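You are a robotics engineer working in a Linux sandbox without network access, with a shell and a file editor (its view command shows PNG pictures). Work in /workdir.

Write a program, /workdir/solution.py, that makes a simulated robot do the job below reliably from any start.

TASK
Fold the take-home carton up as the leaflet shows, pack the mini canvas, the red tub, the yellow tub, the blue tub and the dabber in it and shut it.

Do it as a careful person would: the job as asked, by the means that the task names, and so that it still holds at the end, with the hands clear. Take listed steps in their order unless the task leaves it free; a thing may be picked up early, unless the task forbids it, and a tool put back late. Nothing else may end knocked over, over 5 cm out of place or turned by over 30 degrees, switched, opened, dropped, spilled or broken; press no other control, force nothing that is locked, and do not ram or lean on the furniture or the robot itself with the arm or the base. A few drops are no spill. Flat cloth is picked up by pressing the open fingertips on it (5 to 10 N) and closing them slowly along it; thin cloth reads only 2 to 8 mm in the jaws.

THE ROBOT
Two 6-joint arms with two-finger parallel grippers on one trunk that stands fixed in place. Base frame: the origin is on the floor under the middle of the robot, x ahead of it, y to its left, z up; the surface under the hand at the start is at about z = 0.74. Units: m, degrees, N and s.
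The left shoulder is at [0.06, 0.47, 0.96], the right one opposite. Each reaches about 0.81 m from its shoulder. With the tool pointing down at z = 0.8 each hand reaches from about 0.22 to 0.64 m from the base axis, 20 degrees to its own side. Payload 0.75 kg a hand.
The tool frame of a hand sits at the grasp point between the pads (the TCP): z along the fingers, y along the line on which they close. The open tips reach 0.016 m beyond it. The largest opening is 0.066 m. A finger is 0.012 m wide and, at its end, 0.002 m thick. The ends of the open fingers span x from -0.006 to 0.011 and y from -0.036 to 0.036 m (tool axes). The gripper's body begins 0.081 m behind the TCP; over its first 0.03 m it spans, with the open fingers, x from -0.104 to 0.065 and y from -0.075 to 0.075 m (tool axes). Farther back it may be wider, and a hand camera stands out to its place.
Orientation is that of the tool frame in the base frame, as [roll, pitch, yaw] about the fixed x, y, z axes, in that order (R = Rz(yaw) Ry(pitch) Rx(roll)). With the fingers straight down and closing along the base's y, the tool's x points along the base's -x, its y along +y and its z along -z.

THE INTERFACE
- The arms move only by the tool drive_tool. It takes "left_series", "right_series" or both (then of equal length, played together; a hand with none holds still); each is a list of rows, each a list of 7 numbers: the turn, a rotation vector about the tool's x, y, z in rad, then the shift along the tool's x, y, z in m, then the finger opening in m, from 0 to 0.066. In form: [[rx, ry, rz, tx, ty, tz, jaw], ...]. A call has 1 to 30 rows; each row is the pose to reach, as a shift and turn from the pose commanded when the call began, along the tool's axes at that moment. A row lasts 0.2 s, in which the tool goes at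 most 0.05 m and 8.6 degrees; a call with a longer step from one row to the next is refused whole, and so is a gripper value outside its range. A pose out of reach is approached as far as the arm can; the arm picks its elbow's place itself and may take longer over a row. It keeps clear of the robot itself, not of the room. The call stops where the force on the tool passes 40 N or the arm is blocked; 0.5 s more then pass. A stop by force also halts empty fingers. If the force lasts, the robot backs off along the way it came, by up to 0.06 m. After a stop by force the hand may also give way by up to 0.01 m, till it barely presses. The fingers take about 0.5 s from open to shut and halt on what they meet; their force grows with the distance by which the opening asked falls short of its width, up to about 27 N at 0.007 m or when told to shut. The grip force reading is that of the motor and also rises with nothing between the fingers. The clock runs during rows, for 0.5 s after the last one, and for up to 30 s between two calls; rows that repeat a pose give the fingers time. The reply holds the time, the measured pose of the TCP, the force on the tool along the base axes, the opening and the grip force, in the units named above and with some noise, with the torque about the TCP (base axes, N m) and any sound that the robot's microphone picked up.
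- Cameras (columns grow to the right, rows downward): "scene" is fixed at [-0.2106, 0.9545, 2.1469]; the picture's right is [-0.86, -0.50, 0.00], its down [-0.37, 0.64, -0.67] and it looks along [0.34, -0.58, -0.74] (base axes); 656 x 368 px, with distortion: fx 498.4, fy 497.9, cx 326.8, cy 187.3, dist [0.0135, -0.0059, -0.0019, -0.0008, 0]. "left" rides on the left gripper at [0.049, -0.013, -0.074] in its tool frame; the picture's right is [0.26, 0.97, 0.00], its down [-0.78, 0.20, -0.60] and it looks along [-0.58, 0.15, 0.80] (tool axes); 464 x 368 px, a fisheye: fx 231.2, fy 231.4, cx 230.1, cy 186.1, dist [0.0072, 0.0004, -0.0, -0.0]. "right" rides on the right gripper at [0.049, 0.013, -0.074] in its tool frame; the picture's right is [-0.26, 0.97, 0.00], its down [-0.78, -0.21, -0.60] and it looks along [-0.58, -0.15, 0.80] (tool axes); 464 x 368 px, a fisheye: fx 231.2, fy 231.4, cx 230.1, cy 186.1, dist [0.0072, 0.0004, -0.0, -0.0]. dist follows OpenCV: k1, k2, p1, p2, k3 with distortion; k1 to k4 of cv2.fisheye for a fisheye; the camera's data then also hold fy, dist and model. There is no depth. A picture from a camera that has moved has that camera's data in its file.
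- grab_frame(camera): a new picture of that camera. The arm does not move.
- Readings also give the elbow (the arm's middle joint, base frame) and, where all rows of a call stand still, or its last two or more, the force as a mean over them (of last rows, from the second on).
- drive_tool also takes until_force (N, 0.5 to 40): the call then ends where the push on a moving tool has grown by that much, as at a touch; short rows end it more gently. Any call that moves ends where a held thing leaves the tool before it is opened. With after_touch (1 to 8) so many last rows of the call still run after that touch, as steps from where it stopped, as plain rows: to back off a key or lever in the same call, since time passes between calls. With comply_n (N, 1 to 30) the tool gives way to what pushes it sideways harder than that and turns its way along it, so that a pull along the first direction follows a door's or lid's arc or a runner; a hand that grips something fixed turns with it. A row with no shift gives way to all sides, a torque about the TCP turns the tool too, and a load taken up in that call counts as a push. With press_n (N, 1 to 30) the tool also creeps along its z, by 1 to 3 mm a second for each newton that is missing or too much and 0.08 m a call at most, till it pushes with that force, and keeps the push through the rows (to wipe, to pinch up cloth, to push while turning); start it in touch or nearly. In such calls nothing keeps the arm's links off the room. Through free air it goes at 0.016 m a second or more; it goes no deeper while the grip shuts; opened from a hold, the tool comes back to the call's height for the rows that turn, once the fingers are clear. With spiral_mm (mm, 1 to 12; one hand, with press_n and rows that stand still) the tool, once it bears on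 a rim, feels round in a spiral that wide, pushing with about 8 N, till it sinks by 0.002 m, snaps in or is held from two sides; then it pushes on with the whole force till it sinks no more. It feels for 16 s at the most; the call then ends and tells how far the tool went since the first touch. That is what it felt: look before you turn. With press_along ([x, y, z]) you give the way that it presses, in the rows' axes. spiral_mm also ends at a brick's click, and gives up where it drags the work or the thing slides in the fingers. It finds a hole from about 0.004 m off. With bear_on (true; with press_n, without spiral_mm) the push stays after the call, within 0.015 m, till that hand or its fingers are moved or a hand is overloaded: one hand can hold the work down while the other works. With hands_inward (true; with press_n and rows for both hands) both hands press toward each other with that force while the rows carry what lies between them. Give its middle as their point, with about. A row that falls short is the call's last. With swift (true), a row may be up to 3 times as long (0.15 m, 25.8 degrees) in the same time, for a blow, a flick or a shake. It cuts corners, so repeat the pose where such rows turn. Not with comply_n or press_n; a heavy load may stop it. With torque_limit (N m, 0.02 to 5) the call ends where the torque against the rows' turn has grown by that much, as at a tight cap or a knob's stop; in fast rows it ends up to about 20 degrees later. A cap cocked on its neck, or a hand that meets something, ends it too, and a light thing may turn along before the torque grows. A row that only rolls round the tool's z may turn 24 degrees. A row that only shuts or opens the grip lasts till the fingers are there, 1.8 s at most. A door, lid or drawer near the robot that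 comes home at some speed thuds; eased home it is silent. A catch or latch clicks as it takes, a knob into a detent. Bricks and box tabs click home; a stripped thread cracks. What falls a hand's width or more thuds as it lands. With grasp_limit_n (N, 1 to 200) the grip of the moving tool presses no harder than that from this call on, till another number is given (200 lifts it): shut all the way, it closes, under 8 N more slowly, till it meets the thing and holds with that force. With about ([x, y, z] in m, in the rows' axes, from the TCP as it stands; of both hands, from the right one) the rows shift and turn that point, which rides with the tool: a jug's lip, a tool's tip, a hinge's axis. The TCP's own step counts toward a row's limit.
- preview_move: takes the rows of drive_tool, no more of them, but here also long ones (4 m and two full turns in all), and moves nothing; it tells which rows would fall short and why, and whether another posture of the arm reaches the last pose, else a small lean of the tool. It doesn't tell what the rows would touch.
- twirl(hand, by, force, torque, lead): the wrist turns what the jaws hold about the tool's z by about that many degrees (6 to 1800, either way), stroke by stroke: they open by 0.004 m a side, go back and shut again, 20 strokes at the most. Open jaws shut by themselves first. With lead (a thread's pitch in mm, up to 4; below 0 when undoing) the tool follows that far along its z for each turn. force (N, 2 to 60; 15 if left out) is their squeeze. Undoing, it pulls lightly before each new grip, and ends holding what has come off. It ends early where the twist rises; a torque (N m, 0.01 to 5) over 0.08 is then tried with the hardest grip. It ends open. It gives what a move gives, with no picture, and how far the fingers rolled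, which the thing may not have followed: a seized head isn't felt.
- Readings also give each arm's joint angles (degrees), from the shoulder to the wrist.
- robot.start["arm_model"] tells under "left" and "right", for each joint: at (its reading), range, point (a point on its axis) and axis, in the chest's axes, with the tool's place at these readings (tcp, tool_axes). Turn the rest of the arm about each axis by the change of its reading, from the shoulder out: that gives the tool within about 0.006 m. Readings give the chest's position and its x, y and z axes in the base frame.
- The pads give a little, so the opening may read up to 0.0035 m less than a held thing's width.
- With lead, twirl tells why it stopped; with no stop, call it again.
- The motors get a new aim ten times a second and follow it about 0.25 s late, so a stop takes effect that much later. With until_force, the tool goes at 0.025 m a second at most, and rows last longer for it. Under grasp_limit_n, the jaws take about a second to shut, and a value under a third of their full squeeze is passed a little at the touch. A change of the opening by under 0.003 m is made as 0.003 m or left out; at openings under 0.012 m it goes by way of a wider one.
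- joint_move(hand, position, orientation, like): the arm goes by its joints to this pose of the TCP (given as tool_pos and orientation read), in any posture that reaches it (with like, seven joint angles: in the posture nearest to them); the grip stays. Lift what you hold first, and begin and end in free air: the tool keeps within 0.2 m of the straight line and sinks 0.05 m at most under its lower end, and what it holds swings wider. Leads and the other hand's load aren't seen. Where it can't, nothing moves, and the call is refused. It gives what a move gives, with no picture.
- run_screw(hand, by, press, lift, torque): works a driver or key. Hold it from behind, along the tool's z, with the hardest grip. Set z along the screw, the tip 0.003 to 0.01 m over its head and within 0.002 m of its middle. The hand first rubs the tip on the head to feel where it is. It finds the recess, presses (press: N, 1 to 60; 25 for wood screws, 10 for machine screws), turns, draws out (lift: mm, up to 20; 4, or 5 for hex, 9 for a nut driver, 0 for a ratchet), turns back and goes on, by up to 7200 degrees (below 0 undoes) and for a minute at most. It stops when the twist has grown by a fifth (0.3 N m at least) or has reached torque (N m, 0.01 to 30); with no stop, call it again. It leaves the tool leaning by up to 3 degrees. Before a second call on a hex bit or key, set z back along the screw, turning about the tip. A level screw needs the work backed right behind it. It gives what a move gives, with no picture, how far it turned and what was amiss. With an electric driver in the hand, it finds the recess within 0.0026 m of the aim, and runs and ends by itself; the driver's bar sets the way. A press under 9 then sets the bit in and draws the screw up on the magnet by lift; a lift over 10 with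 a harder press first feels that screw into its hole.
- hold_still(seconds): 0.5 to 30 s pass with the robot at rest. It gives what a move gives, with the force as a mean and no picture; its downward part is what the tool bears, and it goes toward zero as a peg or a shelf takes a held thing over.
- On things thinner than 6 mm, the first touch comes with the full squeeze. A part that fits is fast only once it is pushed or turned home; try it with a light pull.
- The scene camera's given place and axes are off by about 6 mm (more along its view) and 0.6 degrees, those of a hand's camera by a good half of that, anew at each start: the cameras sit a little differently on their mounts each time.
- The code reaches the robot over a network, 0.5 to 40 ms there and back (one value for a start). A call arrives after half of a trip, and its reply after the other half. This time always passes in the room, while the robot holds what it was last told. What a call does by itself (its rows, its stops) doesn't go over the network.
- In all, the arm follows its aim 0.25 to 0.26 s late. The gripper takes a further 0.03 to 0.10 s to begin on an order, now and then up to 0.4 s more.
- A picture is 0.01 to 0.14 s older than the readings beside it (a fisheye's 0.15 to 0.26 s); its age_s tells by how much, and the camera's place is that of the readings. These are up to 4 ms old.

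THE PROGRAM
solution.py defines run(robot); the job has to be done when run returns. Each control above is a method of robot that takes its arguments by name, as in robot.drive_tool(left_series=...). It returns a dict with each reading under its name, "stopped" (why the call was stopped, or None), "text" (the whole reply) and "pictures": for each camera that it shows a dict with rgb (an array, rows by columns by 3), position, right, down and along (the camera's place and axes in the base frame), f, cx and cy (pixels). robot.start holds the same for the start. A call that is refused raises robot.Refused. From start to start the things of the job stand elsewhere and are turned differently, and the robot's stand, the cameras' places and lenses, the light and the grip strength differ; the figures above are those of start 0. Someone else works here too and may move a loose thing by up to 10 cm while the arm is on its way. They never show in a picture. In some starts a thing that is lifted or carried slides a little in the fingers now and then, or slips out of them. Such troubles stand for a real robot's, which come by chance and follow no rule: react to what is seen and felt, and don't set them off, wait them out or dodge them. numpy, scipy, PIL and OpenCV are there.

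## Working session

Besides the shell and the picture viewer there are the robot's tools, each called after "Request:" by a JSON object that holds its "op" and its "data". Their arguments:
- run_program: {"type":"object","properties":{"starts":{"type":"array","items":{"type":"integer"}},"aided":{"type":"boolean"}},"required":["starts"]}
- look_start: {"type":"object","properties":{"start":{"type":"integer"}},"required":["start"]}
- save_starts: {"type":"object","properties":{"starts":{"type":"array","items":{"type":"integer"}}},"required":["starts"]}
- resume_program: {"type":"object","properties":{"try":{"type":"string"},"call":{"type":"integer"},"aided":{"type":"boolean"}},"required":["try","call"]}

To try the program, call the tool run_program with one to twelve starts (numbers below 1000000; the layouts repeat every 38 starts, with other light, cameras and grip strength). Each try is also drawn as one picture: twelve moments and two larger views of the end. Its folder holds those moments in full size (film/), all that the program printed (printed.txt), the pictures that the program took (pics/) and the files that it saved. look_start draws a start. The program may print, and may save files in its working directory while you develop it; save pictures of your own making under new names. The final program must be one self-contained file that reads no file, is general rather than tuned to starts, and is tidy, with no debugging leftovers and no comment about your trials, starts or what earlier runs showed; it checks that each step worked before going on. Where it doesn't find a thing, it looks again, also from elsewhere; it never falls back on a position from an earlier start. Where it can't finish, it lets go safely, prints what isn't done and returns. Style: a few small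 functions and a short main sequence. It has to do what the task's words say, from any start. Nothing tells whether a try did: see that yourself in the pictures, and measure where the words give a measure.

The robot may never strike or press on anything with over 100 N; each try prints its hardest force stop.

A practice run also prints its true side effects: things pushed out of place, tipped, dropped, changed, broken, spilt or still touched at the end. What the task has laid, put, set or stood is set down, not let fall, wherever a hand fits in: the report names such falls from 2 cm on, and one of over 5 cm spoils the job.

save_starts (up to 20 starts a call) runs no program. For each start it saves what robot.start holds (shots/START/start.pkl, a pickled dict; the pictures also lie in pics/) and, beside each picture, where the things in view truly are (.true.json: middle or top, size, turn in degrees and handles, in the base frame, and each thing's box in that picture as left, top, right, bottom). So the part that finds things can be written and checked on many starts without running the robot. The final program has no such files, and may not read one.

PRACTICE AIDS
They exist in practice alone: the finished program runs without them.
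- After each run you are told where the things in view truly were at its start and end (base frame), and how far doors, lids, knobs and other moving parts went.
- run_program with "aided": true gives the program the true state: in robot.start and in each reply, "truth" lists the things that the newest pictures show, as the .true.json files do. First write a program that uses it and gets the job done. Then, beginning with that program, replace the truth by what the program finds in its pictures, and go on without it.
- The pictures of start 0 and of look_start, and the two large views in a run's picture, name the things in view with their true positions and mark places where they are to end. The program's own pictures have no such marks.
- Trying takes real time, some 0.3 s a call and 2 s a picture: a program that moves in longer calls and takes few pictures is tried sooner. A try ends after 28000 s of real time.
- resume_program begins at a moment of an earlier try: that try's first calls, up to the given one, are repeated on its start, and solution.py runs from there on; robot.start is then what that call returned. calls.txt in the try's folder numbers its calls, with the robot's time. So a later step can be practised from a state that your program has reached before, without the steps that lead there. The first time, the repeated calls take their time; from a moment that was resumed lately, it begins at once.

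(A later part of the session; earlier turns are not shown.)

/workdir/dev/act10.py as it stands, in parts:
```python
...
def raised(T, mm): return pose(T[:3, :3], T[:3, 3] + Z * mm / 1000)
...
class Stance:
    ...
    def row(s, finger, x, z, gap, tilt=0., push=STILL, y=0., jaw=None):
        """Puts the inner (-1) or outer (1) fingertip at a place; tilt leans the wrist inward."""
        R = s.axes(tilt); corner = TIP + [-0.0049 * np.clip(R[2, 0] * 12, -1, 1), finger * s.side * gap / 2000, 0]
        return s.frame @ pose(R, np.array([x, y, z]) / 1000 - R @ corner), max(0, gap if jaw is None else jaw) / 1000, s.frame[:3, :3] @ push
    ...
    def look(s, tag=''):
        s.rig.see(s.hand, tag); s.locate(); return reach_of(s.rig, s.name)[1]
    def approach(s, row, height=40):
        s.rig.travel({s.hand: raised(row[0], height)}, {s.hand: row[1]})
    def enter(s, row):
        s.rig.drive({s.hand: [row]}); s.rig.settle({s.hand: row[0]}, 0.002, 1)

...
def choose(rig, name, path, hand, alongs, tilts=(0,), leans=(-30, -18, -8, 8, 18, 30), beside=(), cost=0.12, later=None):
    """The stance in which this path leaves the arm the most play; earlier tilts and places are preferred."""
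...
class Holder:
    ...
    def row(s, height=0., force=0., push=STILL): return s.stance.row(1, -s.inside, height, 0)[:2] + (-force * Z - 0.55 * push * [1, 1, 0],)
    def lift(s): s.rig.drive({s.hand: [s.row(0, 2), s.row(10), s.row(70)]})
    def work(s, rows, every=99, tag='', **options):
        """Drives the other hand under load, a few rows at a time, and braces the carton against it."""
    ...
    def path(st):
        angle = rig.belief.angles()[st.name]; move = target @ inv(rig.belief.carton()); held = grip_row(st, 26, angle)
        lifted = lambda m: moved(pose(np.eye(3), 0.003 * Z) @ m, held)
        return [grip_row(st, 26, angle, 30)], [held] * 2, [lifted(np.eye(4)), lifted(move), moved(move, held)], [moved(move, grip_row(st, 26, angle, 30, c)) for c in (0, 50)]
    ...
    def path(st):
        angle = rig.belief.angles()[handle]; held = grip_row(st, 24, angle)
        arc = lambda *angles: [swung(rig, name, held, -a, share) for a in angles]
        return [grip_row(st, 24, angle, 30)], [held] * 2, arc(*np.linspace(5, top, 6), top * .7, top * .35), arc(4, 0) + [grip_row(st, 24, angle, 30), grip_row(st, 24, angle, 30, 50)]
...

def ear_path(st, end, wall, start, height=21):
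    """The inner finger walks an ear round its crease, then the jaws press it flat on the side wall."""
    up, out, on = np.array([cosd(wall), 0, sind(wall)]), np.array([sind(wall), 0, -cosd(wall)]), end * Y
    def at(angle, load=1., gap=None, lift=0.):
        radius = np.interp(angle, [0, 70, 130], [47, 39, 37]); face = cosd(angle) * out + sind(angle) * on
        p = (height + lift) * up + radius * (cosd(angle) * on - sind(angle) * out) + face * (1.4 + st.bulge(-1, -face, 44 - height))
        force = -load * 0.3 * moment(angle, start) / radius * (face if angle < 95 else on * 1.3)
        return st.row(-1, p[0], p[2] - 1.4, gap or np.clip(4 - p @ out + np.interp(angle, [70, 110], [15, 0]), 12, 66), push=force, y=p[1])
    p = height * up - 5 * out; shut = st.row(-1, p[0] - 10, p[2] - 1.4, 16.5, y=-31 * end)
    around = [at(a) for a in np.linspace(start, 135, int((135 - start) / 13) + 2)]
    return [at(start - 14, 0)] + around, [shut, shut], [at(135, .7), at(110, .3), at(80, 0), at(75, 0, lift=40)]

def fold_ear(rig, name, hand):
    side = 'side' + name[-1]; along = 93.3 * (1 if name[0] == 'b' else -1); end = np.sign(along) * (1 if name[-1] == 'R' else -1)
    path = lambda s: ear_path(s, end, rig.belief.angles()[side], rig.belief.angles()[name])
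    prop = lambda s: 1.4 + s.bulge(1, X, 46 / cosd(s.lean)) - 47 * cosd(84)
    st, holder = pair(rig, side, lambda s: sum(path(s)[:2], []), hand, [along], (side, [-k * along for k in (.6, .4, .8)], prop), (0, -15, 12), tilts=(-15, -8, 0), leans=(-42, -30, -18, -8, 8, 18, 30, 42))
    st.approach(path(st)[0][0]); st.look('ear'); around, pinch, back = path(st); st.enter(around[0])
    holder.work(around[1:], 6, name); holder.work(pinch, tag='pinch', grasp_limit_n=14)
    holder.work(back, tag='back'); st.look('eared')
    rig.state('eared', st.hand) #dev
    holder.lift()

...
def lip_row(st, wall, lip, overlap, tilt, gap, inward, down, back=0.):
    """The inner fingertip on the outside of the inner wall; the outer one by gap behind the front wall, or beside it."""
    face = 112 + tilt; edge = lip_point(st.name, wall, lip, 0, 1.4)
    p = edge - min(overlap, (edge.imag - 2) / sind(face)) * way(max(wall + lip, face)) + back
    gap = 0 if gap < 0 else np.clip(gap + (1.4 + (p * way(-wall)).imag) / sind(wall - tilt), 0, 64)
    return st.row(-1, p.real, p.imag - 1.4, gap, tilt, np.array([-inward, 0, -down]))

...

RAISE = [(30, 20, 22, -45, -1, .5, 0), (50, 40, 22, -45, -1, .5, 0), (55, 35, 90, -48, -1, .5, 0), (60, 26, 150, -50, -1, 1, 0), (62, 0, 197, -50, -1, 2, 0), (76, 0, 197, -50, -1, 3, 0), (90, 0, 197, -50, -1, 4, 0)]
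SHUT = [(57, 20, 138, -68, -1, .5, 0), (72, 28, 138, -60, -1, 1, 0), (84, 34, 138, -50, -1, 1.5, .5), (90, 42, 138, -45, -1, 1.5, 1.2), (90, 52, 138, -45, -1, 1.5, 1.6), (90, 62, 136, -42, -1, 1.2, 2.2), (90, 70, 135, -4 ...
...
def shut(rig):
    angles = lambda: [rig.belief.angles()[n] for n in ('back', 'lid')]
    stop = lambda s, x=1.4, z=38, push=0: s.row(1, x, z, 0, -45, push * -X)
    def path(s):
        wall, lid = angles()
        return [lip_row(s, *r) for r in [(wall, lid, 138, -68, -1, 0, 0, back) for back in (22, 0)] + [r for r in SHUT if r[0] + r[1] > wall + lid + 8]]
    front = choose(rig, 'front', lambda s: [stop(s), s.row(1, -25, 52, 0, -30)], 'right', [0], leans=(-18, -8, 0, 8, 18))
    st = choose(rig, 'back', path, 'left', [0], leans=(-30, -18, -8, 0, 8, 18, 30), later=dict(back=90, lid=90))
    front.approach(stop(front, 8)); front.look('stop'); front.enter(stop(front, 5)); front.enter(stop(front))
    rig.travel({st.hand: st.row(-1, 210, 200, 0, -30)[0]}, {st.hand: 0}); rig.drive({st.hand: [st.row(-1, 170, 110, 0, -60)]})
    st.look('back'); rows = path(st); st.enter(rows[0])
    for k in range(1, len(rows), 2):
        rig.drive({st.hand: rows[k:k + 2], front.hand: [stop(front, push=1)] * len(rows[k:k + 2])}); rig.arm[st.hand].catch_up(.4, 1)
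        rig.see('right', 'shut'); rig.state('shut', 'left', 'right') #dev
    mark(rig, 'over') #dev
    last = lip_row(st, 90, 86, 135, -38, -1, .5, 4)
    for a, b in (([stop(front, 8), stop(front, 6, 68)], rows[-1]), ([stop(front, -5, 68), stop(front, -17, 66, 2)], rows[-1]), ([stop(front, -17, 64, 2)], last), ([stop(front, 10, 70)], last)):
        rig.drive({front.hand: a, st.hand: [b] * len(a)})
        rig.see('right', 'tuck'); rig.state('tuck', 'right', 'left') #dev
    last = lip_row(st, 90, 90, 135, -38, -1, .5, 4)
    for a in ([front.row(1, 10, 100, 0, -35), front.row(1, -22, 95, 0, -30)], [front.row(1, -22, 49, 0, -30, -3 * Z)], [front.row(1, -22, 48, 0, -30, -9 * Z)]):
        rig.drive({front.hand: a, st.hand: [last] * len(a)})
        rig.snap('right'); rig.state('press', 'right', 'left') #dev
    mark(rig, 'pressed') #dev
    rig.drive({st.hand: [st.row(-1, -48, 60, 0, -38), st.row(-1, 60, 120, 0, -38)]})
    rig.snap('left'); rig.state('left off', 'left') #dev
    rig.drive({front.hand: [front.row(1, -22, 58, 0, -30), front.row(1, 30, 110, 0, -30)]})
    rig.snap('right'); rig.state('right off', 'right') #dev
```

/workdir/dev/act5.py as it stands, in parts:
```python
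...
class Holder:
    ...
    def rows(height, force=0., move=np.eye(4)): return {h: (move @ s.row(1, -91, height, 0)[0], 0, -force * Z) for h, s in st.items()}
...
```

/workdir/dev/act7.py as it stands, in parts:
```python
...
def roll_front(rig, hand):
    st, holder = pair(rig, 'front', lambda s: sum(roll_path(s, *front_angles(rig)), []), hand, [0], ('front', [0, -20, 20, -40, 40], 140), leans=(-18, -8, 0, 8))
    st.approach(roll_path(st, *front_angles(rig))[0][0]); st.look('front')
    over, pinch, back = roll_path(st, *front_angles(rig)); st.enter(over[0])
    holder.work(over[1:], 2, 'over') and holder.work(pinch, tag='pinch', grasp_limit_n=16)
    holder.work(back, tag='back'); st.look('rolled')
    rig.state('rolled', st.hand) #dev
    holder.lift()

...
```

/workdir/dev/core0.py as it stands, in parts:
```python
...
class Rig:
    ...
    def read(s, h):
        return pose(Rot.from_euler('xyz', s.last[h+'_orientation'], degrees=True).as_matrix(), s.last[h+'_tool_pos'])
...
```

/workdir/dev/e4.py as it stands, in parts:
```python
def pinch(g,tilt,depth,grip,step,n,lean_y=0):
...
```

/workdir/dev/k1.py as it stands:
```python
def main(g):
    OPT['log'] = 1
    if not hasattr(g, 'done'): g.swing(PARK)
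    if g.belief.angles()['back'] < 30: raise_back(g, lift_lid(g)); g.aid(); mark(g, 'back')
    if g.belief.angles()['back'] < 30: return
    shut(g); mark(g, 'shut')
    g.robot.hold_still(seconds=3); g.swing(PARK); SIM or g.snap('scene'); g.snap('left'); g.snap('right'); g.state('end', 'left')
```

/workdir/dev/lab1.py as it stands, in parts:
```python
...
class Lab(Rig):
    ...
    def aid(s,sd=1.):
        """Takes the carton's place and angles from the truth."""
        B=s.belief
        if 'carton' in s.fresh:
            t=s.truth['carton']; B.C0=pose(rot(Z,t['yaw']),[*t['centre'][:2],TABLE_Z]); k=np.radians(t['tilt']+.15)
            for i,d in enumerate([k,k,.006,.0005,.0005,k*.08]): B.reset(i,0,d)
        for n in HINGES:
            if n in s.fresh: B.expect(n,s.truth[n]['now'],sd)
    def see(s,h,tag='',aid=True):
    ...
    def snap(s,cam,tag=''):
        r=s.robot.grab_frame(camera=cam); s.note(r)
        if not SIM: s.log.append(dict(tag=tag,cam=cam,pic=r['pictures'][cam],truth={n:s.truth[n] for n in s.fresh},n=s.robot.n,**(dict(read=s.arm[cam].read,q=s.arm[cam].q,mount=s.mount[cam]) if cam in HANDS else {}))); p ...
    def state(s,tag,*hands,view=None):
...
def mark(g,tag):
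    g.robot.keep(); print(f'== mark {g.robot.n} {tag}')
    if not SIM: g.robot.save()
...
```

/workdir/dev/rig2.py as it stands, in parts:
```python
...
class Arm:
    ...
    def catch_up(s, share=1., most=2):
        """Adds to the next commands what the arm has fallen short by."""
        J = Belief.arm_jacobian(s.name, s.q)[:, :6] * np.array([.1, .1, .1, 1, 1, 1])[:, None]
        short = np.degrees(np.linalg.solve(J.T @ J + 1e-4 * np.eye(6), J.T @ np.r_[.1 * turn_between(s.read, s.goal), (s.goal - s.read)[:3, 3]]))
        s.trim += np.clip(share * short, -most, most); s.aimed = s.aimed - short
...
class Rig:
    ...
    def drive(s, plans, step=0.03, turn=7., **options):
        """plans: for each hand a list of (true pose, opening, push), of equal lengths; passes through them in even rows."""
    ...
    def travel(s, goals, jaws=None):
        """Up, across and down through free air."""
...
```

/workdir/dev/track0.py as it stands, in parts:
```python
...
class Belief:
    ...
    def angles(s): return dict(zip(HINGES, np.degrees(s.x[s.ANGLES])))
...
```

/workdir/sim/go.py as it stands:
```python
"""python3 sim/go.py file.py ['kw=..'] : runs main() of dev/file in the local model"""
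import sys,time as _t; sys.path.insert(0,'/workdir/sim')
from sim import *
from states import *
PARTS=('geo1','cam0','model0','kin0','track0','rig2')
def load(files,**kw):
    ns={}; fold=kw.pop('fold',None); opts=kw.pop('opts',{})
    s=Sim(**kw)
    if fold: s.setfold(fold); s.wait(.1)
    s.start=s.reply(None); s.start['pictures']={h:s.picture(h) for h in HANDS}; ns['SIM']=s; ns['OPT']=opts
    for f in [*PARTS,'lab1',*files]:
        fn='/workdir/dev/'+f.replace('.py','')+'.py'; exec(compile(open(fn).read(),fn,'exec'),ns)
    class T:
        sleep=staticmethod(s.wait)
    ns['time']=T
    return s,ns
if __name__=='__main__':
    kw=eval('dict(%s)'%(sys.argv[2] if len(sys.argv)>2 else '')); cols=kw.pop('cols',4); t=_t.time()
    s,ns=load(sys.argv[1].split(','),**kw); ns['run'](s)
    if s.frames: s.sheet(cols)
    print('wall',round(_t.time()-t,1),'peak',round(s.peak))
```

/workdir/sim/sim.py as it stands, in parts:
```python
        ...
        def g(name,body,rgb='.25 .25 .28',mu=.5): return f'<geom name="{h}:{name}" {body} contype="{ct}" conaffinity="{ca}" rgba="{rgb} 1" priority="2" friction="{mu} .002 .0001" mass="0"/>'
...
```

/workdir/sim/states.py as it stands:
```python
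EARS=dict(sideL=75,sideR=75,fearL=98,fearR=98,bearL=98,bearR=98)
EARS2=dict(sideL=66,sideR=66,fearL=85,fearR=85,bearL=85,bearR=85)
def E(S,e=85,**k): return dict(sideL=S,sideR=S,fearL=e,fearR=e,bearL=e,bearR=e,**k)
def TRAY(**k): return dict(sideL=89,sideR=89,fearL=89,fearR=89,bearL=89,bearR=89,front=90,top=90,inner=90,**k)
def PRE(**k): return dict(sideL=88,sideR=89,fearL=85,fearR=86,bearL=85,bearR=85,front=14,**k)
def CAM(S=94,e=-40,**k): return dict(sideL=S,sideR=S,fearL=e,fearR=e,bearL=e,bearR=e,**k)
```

View /workdir/scratch/a.png

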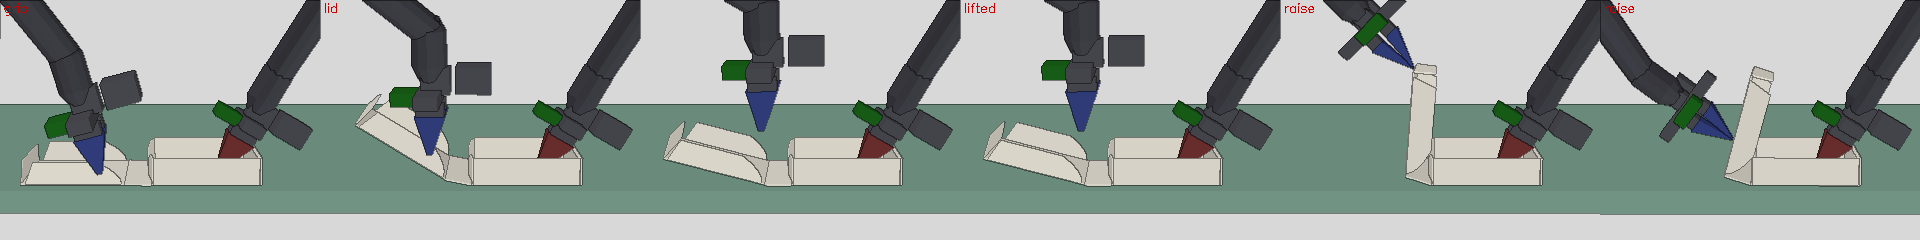

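```bash
cd /workdir; grep -h "eared" runs/03[01]_start*/log.txt | grep -o "[fb]ear[LR]=[0-9]*" | sort | uniq -c | sort -k2 | awk '{printf "%s(%s) ",$2,$1}'; echo; python3 - <<'E'
p='dev/act10.py'; s=open(p).read()
s=s.replace("def ear_path(st, end, wall, start, height=21):","def ear_path(st, end, wall, start, tight, height=21):")
s=s.replace("shut = st.row(-1, p[0] - 10, p[2] - 1.4, 16.5, y=-31 * end)","gap = 7 if tight else 16.5; shut = st.row(-1, p[0] + 7 - gap, p[2] - 1.4, gap, y=-31 * end, jaw=0 if tight else gap)")
s=s.replace("rig.belief.angles()[side], rig.belief.angles()[name])","rig.belief.angles()[side], rig.belief.angles()[name], name[0] == 'b')")
open(p,'w').write(s)
p='dev/k1.py'; s=open(p).read()
s=s.replace("    if g.belief.angles()['back'] < 30: raise","""    for n in ('bearR', 'bearL'):
        if g.belief.angles()[n] < 87: fold_ear(g, n, 'left'); g.aid(); mark(g, n)
    if g.belief.angles()['back'] < 30: raise""")
open(p,'w').write(s)
E
python3 sim/go.py act10,k1 "C=(.385,-.082,0),off=1,edge=.26,cols=8,mu_f=.6,mu_c=.7,fold=dict(TRAY(),bearL=82,bearR=78,wingL=85,wingR=89,flap=91),opts=dict(log=1,view=dict(az=180,el=10,width=.6,at=(0,80,100),size=(240,200)))" | grep -v '^ see' | cut -c1-170
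```

```text
bearL=81(1) bearL=87(3) bearL=88(1) bearR=81(2) bearR=82(2) bearR=83(1) bearR=85(1) fearL=4(3) fearL=79(1) fearL=82(1) fearL=87(1) fearL=88(2) fearR=0(1) fearR=20(1) fearR=4(1) fearR=5(3) fearR=80(1) fearR=81(1) fearR=82(1) fearR=83(2) fearR=88(1) 
 stance sideR right along -55.98 lean 0 tilt 0 side -1 score 14.2 comfort 21 room 32
 stance sideR left along 93.3 lean -42 tilt -15 side 1 score -4.6 comfort 5 room 3 [42, 43, 43, 44, 44, 48] [6, 4, 3, 9, 14, 24] [42, 38, 31, 18, 13, 13] [-33, 57, 64, -5
 stance sideR right along -55.98 lean 0 tilt 0 side 1 score 14.0 comfort 22 room 34
 stance sideR left along 93.3 lean -30 tilt 0 side -1 score 2.9 comfort 11 room 28
 stance sideR right along -55.98 lean 0 tilt 0 side 1 score 14.0 comfort 22 room 34
  bears 16.1 reads [-4. -4. 24.]
#12 bearR t=11.8 | l [77 63 29] e[-1 -5 4] F[-4 6 5] gap 35.4/0 | hold 25 | front=90 top=90 inner=90 flap=91 sideL=90 fearL=90 bearL=82 wingL=85 sideR=90 fearR=90 bearR=1
       l:p>bearR[0,-1,0] 
#14 pinch t=12.7 | l [89 63 29] e[-0 4 4] F[-8 10 9] gap 7.4/14 | hold 25 | bearR=172 | [0.385, -0.082, 0.741] 0 0
       l:p>bearR[16,-4,-2] l:m>sideR[-12,-2,-2] top>fearR[1,0,-3] 
#16 back t=14.2 | l [82 110 64] e[-0 1 -1] F[4 -5 -6] gap 52.0/0 | hold 25 | bearR=100 | [0.385, -0.082, 0.741] 0 0
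        
#17 eared t=14.4 | l [82 110 64] e[-0 1 -1] F[4 -5 -6] gap 52.0/0 | | [0.385, -0.082, 0.741] 0 0
       r:p>base[1,1,-10] r:m>base[0,1,-11] 
== mark 18 bearR
 stance sideL right along -55.98 lean 0 tilt 0 side -1 score 14.7 comfort 16 room 34
 stance sideL left along 93.3 lean 18 tilt -15 side -1 score 4.5 comfort 8 room 16
 stance sideL right along -74.64 lean 0 tilt 0 side -1 score 12.6 comfort 17 room 28
 stance sideL left along 93.3 lean 18 tilt 0 side 1 score 8.6 comfort 17 room 31
 stance sideL right along -55.98 lean -15 tilt 0 side -1 score 13.9 comfort 15 room 34
  bears 14.8 reads [-2. -4. 25.]
#29 bearL t=25.2 | l [-77 65 26] e[1 -2 2] F[-3 6 5] gap 35.8/0 | hold 25 | bearL=135 bearR=95 | [0.379, -0.084, 0.741] -2 0
       l:m>bearL[0,-1,0] r:m>inner[0,-1,-1] 
#31 pinch t=26.1 | l [-90 61 24] e[1 5 -0] F[-4 9 8] gap 7.4/14 | hold 25 | bearL=172 | [0.379, -0.084, 0.741] -2 0
       l:p>sideL[15,-1,-1] l:m>bearL[-14,-2,-1] r:m>inner[0,-1,-1] r:m>sideL[-1,0,-1] 
#33 back t=27.6 | l [-84 109 64] e[0 1 -0] F[4 -7 -7] gap 51.8/0 | hold 25 | bearL=100 | [0.379, -0.084, 0.741] -2 0
       r:m>inner[0,-1,-1] 
#34 eared t=27.8 | l [-84 109 63] e[0 1 -0] F[4 -7 -7] gap 51.8/0 | | [0.379, -0.084, 0.741] -2 0
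       r:p>base[2,1,-10] r:m>base[0,1,-12] r:m>inner[0,-1,0] 
== mark 35 bearL
 stance sideL right along -30 lean -30 tilt 0 side -1 score 7.2 comfort 15 room 17
 stance wingL left along 190 lean 15 tilt 0 side -1 score 10.0 comfort 14 room 46
 stance sideL right along -30 lean -30 tilt 0 side -1 score 7.2 comfort 15 room 17
  bears 14.4 reads [-5. -6. 24.]
#45 grip t=38.9 | l [-89 187 22] e[0 2 -1] F[0 1 5] gap 2.7/10 | hold 25 | bearL=95 | [0.379, -0.084, 0.741] -2 0
       l:p>wingL[-10,0,-1] l:m>wingL[10,0,1] 
#47 lid t=42.0 | l [-89 171 58] e[1 3 -0] F[3 -4 -7] gap 2.7/10 | hold 25 | back=23 lid=2 | [0.379, -0.084, 0.741] -2 0
       l:p>wingL[-10,0,-1] l:m>wingL[10,-1,0] 
#49 t=43.7 | l [-94 146 103] e[-1 -1 0] F[1 -1 -6] gap 30.0/0 | hold 25 | back=16 lid=-5 | [0.379, -0.084, 0.741] -2 0
        
#50 lifted t=44.0 | l [-94 146 103] e[-1 -0 0] F[1 -1 -6] gap 30.0/0 | | [0.379, -0.084, 0.741] -2 0
       r:p>base[1,2,-15] r:m>base[1,1,-8] 
 stance back left along 0 lean 0 tilt 0 side 1 score 14.2 comfort 25 room 34
#56 raise t=50.6 | l [-0 127 201] e[-0 -2 1] F[-5 7 3] gap 0.0/10 | hold 24 | back=74 lid=12 | [0.379, -0.084, 0.741] -2 0
       l:p>lid[0,-1,0] 
#58 raise t=52.5 | l [-1 111 33] e[-0 -2 2] F[-5 9 7] gap 0.0/10 | hold 24 | back=70 lid=8 | [0.379, -0.084, 0.741] -2 0
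       l:rail>lid[0,-1,0] l:p>back[0,-1,0] {('left:rail', 'lid'): np.float64(1.2)}
#60 raise t=53.4 | l [0 99 35] e[0 1 -0] F[-5 11 7] gap 0.0/10 | hold 24 | back=90 lid=0 | [0.379, -0.084, 0.741] -2 0
       l:p>back[1,-6,-2] back>bearL[0,-1,0] back>bearR[0,-1,0] {('left:rail', 'lid'): np.float64(0.8)}
#62 t=56.3 | l [0 307 203] e[0 0 -0] F[2 -3 -7] gap 0.0/10 | hold 24 | back=41 lid=-4 | [0.379, -0.084, 0.741] -2 0
        {('left:rail', 'lid'): np.float64(0.8)}
#63 raised t=56.5 | l [0 303 199] e[0 0 -0] F[2 -3 -7] gap 0.0/10 | | [0.38, -0.084, 0.741] -2 0
       r:p>base[1,1,-10] r:m>base[1,1,-10] 
== mark 64 back
 stance front right along 0 lean 0 tilt 0 side -1 score 13.6 comfort 21 room 55
 stance back left along 0 lean 0 tilt 0 side 1 score 5.3 comfort 23 room 12
   !! 74 force
Traceback (most recent call last):
  File "/workdir/dev/lab1.py", line 89, in run
    try: main(g)
         ~~~~^^^
  File "/workdir/dev/k1.py", line 8, in main
    shut(g); mark(g, 'shut')
    ~~~~^^^
  File "/workdir/dev/act10.py", line 374, in shut
    rig.drive({st.hand: rows[k:k + 2], front.hand: [stop(front, push=1)] * len(rows[k:k + 2])}); rig.arm[st.hand].catch_up(.4, 1)
    ~~~~~~~~~^^^^^^^^^^^^^^^^^^^^^^^^^^^^^^^^^^^^^^^^^^^^^^^^^^^^^^^^^^^^^^^^^^^^^^^^^^^^^^^^^^
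  File "/workdir/dev/rig2.py", line 87, in drive
    s.send(rows, **options)
    ~~~~~~^^^^^^^^^^^^^^^^^
  File "/workdir/dev/rig2.py", line 104, in send
    raise Upset(s.last['stopped'])
Upset: force

== mark 74 end
wall 21.0 peak 41
```

View /workdir/scratch/a.png

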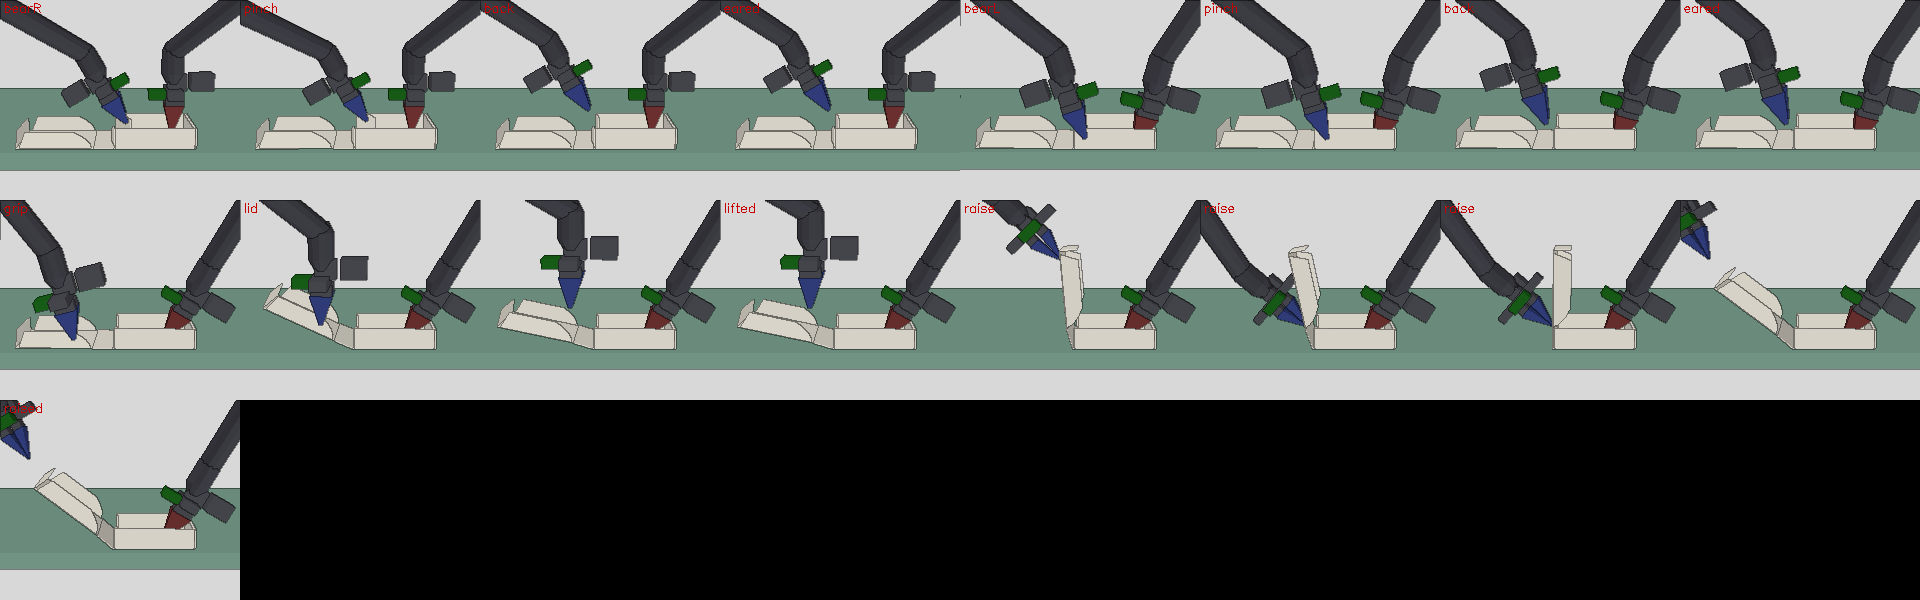

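```bash
cd /workdir; grep -h -A2 " pinch t=" runs/0[23]*_start*/log.txt | grep "ear[LR]=" | grep -e pinch -e " back " -e eared | sed 's/e\[.*gap/gap/; s/| \[0.*//' | cut -c1-110 | tail -42
```

```text
#126 pinch t=134.7 | r [-106 -62  38] gap 11.0/14 | hold 20 | fearL=172 
#128 back t=136.3 | r [-119 -119  94] gap 51.2/0 | hold 19 | sideL=64 fearL=89 
#145 pinch t=151.9 | r [87 -54 44] gap 21.5/1 | hold 25 | sideR=84 fearR=158 
#147 back t=153.5 | r [101 -114  88] gap 50.8/0 | hold 23 | sideR=68 fearR=80 
#164 pinch t=170.7 | l [-102  58  27] gap 20.0/0 | hold 12 | sideL=61 bearL=164 
#166 back t=172.4 | l [-117 115  73] gap 50.3/0 | hold 7 | bearL=84 
#322 pinch t=345.9 | r [-9 -87 22] gap 20.6/15 | hold 18 | front=89 top=97 inner=62 fearR=90 
#324 back t=347.1 | r [-2 -100  83] gap 30.5/0 | hold 18 | front=52 top=54 inner=29 fearL=88 fearR=88 
#419 back t=434.0 | r [-5 -95 80] gap 29.7/0 | hold 26 | front=52 top=36 inner=57 fearL=88 fearR=86 
```

```bash
cd /workdir; python3 - <<'E'
p='dev/act10.py'; s=open(p).read()
s=s.replace("holder.work(pinch, tag='pinch', grasp_limit_n=14)\n","""holder.work(pinch, tag='pinch', grasp_limit_n=16)
    for _ in range(3):
        if rig.arm[hand].gap > pinch[0][1] + 0.002 and rig.arm[hand].grip < 12: holder.work(pinch, tag='pinch')
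""")
s=s.replace("    st.look('back'); rows = path(st); st.enter(rows[0])\n","    rig.state('behind', 'left'); st.look('back'); rows = path(st); st.enter(rows[0]); rig.state('under', 'left')\n")
open(p,'w').write(s)
E
python3 sim/go.py act10,k1 "C=(.385,-.082,0),off=1,edge=.26,cols=6,mu_f=.6,mu_c=.7,fold=dict(TRAY(),bearL=88,bearR=88,wingL=85,wingR=89,flap=91,back=45),opts=dict(log=1,view=dict(az=180,el=10,width=.6,at=(0,80,100)))" | grep -v '^ see' | cut -c1-170
```

```text
 stance front right along 0 lean 0 tilt 0 side -1 score 14.2 comfort 23 room 55
 stance back left along 0 lean 0 tilt 0 side 1 score 10.2 comfort 22 room 22
#8 behind t=8.3 | l [-1 298 116] e[14 19 3] F[-1 10 10] gap 0.0/17 | front=91 top=90 inner=90 back=37 lid=-11 flap=94 sideL=90 fearL=90 bearL=88 wingL=85 sideR=90 fearR=9
       l:p>flap[1,-5,-3] l:m>flap[1,-5,-3] r:m>front[1,8,-2] front>fearL[0,2,0] front>fearR[0,2,0] 
   !! 11 force
Traceback (most recent call last):
  File "/workdir/dev/lab1.py", line 89, in run
    try: main(g)
         ~~~~^^^
  File "/workdir/dev/k1.py", line 8, in main
    shut(g); mark(g, 'shut')
    ~~~~^^^
  File "/workdir/dev/act10.py", line 374, in shut
    rig.state('behind', 'left'); st.look('back'); rows = path(st); st.enter(rows[0]); rig.state('under', 'left')
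                                                                   ~~~~~~~~^^^^^^^^^
  File "/workdir/dev/act10.py", line 63, in enter
    s.rig.drive({s.hand: [row]}); s.rig.settle({s.hand: row[0]}, 0.002, 1)
                                  ~~~~~~~~~~~~^^^^^^^^^^^^^^^^^^^^^^^^^^^^
  File "/workdir/dev/rig2.py", line 137, in settle
    s.drive(plans)
    ~~~~~~~^^^^^^^
  File "/workdir/dev/rig2.py", line 87, in drive
    s.send(rows, **options)
    ~~~~~~^^^^^^^^^^^^^^^^^
  File "/workdir/dev/rig2.py", line 104, in send
    raise Upset(s.last['stopped'])
Upset: force

== mark 11 end
wall 4.1 peak 41
```

View /workdir/scratch/a.png

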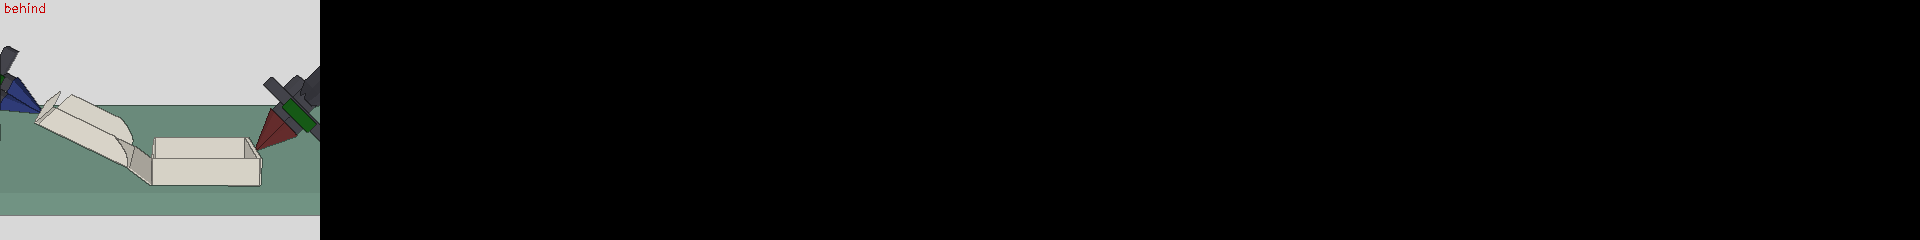

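```bash
cd /workdir; python3 - <<'E'
p='dev/act10.py'; s=open(p).read()
i=s.index("RAISE = [")
s=s[:i]+'''RAISE = [(30, 20, 22, -45, -1, .5, 0), (55, 12, 22, -45, -1, .5, 0), (72, 10, 30, -48, -1, .5, 0), (78, 10, 100, -50, -1, .5, 0)]
UPRIGHT = [(78, 5, 160, -55, -1, 1, 0), (78, 0, 197, -55, -1, 2, 0), (90, 0, 197, -55, -1, 4, 0)]
SHUT = [(88, 12, 100, -50, -1, 1.5, 0), (88, 28, 100, -48, -1, 1.5, .5), (88, 42, 100, -45, -1, 1.2, 1), (88, 55, 100, -42, -1, 1, 1.3), (87, 66, 100, -40, -1, .8, 1.6), (86, 76, 100, -38, -1, .5, 1.8)]
def lid_angles(rig): return [rig.belief.angles()[n] for n in ('back', 'lid')]

def lid_path(st, rest):
    """The shut fingers get under the lid's end, raise it, and slide down its outside."""
    wall, lid = lid_angles(st.rig)
    return [lip_row(st, *r) for r in [(wall, lid, 22, -45, -1, 0, 0, back) for back in (18, 0)] + [r for r in RAISE + rest if r[0] + r[1] > wall + lid + 8]]

def raise_back(rig, holder):
    st = choose(rig, 'back', lambda s: lid_path(s, UPRIGHT), 'left', [0], leans=(-30, -18, -8, 0, 8, 18, 30), beside=[holder.row()[0]], later=dict(back=90, lid=90))
    rig.travel({st.hand: raised(lid_path(st, [])[0][0], 50)}, {st.hand: 0}); st.look('back'); rows = lid_path(st, UPRIGHT); st.enter(rows[0])
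    holder.work(rows[1:], 3, 'raise'); holder.work([rows[-3], st.row(-1, 130, 70, 0, -55), st.row(-1, 230, 140, 0, -45), st.row(-1, 230, 200, 0, -35)]); st.look('raised')
    rig.state('raised', st.hand) #dev
    holder.lift()

def shut(rig):
    stop = lambda s, x=1.4, z=38, push=0: s.row(1, x, z, 0, -45, push * -X)
    front = choose(rig, 'front', lambda s: [stop(s), s.row(1, -25, 52, 0, -30)], 'right', [0], leans=(-18, -8, 0, 8, 18))
    st = choose(rig, 'back', lambda s: lid_path(s, SHUT), 'left', [0], leans=(-30, -18, -8, 0, 8, 18, 30), later=dict(back=90, lid=90))
    front.approach(stop(front, 8)); front.look('stop'); front.enter(stop(front, 6)); front.enter(stop(front, 2.5))
    rig.travel({st.hand: raised(lid_path(st, [])[0][0], 50)}, {st.hand: 0})
    st.look('back'); rows = lid_path(st, SHUT); st.enter(rows[0])
    for k in range(1, len(rows), 2):
        rig.drive({st.hand: rows[k:k + 2], front.hand: [stop(front, 2, push=.5)] * len(rows[k:k + 2])}); rig.arm[st.hand].catch_up(.4, 1)
        rig.see('right', 'shut'); rig.state('shut', 'left', 'right') #dev
    mark(rig, 'over') #dev
    last = lip_row(st, 88, 87, 100, -38, -1, .5, 3)
    for a, b in (([stop(front, 10), stop(front, 8, 70)], rows[-1]), ([stop(front, -5, 70), stop(front, -15, 68, 1.5)], rows[-1]), ([stop(front, -15, 64, 1.5)], last), ([stop(front, 10, 72)], last)):
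        rig.drive({front.hand: a, st.hand: [b] * len(a)})
        rig.see('right', 'tuck'); rig.state('tuck', 'right', 'left') #dev
    last = lip_row(st, 90, 90, 100, -38, -1, .5, 4)
    for a in ([front.row(1, 10, 100, 0, -35), front.row(1, -22, 95, 0, -30)], [front.row(1, -22, 49, 0, -30, -3 * Z)], [front.row(1, -22, 48, 0, -30, -9 * Z)]):
        rig.drive({front.hand: a, st.hand: [last] * len(a)})
        rig.snap('right'); rig.state('press', 'right', 'left') #dev
    mark(rig, 'pressed') #dev
    rig.drive({st.hand: [st.row(-1, -80, 65, 0, -38), st.row(-1, 60, 120, 0, -38)]})
    rig.snap('left'); rig.state('left off', 'left') #dev
    rig.drive({front.hand: [front.row(1, -22, 58, 0, -30), front.row(1, 30, 110, 0, -30)]})
    rig.snap('right'); rig.state('right off', 'right') #dev
'''
open(p,'w').write(s)
E
python3 sim/go.py act10,k1 "C=(.385,-.082,0),off=1,edge=.26,cols=7,mu_f=.6,mu_c=.5,fold=dict(TRAY(),bearL=88,bearR=88,wingL=85,wingR=89,flap=91),opts=dict(log=1,view=dict(az=180,el=10,width=.6,at=(0,80,100),size=(260,200)))" | grep -v -e '^ see' -e '^ *$'| cut -c1-170
```

```text
 stance sideL right along -30 lean -30 tilt 0 side -1 score 7.1 comfort 17 room 17
 stance wingL left along 190 lean 15 tilt 0 side -1 score 10.9 comfort 13 room 45
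 stance sideL right along -30 lean -30 tilt 0 side -1 score 7.1 comfort 17 room 17
  bears 14.6 reads [-5. -6. 24.]
#11 grip t=10.7 | l [-89 186 22] e[-1 1 -1] F[0 1 5] gap 2.7/10 | hold 25 | front=90 top=90 inner=90 flap=91 sideL=90 fearL=90 bearL=88 wingL=83 sideR=90 fearR=90 bearR=8
       l:p>wingL[-10,0,-1] l:m>wingL[10,0,1] 
#13 lid t=13.8 | l [-88 171 58] e[1 3 -0] F[3 -4 -7] gap 2.7/10 | hold 25 | back=23 lid=2 wingL=86 | [0.385, -0.082, 0.741] 0 0
       l:p>wingL[-10,0,-1] l:m>wingL[10,-1,0] 
#15 t=15.5 | l [-94 147 103] e[-1 -1 0] F[1 -1 -6] gap 30.0/0 | hold 25 | back=16 lid=-5 | [0.385, -0.082, 0.741] 0 0
#16 lifted t=15.7 | l [-95 146 102] e[-1 -0 0] F[1 -1 -6] gap 30.0/0 | | [0.385, -0.082, 0.741] 0 0
       r:p>base[2,1,-10] r:m>base[0,1,-10] 
 stance back left along 0 lean 0 tilt 0 side 1 score 13.6 comfort 26 room 29
#21 raise t=21.3 | l [-1 188 188] e[-1 0 -0] F[-1 1 -3] gap 0.0/10 | hold 25 | back=55 lid=12 | [0.385, -0.082, 0.741] 0 0
       l:p>lid[0,-1,0] 
#23 raise t=23.4 | l [3 113 71] e[3 3 -0] F[0 2 4] gap 0.0/10 | hold 25 | back=76 lid=5 | [0.385, -0.082, 0.741] 0 0
       l:p>lid[0,-2,-1] 
#25 raise t=24.5 | l [2 98 38] e[2 0 2] F[-4 12 8] gap 0.0/10 | hold 25 | back=90 lid=0 bearL=90 bearR=90 | [0.385, -0.082, 0.741] 0 0
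       l:p>back[0,-7,-2] back>bearL[0,-1,0] back>bearR[0,-1,0] 
#27 t=27.8 | l [0 326 203] e[-0 -0 -0] F[3 -2 -7] gap 0.0/10 | hold 25 | back=41 lid=-4 bearL=88 bearR=88 | [0.385, -0.082, 0.741] 0 0
        {('left:rail', 'lid'): np.float64(0.6)}
#28 raised t=28.0 | l [1 322 200] e[-0 0 -0] F[3 -2 -7] gap 0.0/10 | | [0.385, -0.082, 0.741] 0 0
       r:p>base[1,1,-10] r:m>base[1,1,-10] 
== mark 29 back
 stance front right along 0 lean 0 tilt 0 side -1 score 13.6 comfort 23 room 55
 stance back left along 0 lean 0 tilt 0 side 1 score 14.7 comfort 24 room 61
#40 shut t=38.6 | l [0 247 145] e[1 0 1] F[1 -2 -6] gap 0.0/10 | hold 11 | back=46 lid=0 | [0.385, -0.08, 0.741] 0 0
#42 shut t=40.4 | l [-1 133 199] e[0 0 0] F[-5 8 4] gap 0.0/10 | hold 10 | back=73 lid=7 | [0.386, -0.08, 0.741] 0 0
#44 shut t=41.9 | l [-1 82 132] e[-1 -1 1] F[-5 8 5] gap 0.0/10 | hold 8 | back=88 lid=9 | [0.385, -0.079, 0.743] 0 1
       l:p>lid[0,-1,0] r:m>front[0,1,0] 
#46 shut t=43.0 | l [-0 44 115] e[1 -0 1] F[-5 8 6] gap 0.0/10 | hold 9 | back=90 lid=34 bearL=90 bearR=90 | [0.386, -0.08, 0.741] 0 0
       l:p>lid[0,-1,-1] r:m>front[0,1,0] 
#48 shut t=44.2 | l [-1 24 89] e[0 -1 0] F[-4 6 6] gap 0.0/10 | hold 8 | lid=58 | [0.386, -0.08, 0.741] 0 0
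       l:m>lid[0,0,-2] r:m>front[0,1,0] 
#50 shut t=45.1 | l [-1 20 76] e[0 -0 -1] F[-4 6 6] gap 0.0/10 | hold 8 | lid=69 | [0.386, -0.08, 0.741] 0 0
       l:m>lid[0,0,-2] r:m>front[0,1,0] 
== mark 50 over
#52 tuck t=46.5 | r [ 0 -107  73] e[1 -0 0] F[6 5 -8] gap 0.0/10 | hold 8 | | [0.386, -0.08, 0.741] 0 0
#54 tuck t=47.6 | r [-3 -78 73] e[-1 3 1] F[-5 -6 6] gap 0.0/10 | hold 8 | flap=100 | [0.386, -0.08, 0.741] 0 0
#56 tuck t=48.7 | r [-7 -65 62] e[7 -6 -4] F[-2 -7 3] gap 0.0/10 | hold 19 | lid=73 flap=128 | [0.398, -0.104, 0.741] 0 0
       r:p>flap[0,4,2] r:m>flap[0,2,1] 
#58 tuck t=49.7 | r [-6 -84 74] e[2 -1 -0] F[6 6 -9] gap 0.0/10 | hold 8 | lid=82 flap=94 | [0.395, -0.106, 0.741] -1 0
       r:m>flap[0,1,0] 
#60 press t=51.0 | r [-9 -38 99] e[-0 2 1] F[-5 -5 6] gap 0.0/10 | hold 11 | lid=92 flap=91 | [0.394, -0.117, 0.741] -1 0
       back>bearL[0,-1,0] lid>bearL[0,1,-7] lid>bearR[0,0,-7] 
#62 press t=51.9 | r [-12 -40 47] e[-3 -0 -4] F[-0 -1 5] gap 0.0/10 | hold 11 | | [0.394, -0.117, 0.741] -1 0
       lid>bearL[0,1,-7] lid>bearR[1,0,-7] 
#64 press t=52.6 | r [-13 -41 44] e[-4 -1 -7] F[-1 -2 10] gap 0.0/10 | hold 10 | | [0.394, -0.117, 0.741] -1 0
       r:p>lid[1,2,-9] base>wingL[0,0,5] base>wingR[0,0,4] lid>bearL[-1,0,-7] lid>bearR[1,0,-7] 
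== mark 64 pressed
#66 left off t=54.5 | l [-10 195 122] e[2 3 -1] F[6 -6 -7] gap 0.0/10 | | [0.394, -0.117, 0.741] -1 0
       r:p>lid[0,1,-8] base>wingL[0,0,3] base>wingR[0,0,3] lid>bearL[0,0,-6] lid>bearR[0,0,-6] 
#68 right off t=55.8 | r [-7 -85 114] e[1 1 1] F[6 6 -8] gap 0.0/10 | back=41 lid=43 bearR=88 | [0.394, -0.123, 0.741] 0 0
== mark 68 shut
#72 end t=60.1 | l [-68 454 174] e[0 1 -0] F[7 -4 -7] gap 0.0/10 | back=45 lid=48 bearL=88 | [0.394, -0.123, 0.741] 0 0
== mark 72 end
wall 25.6 peak 25
```

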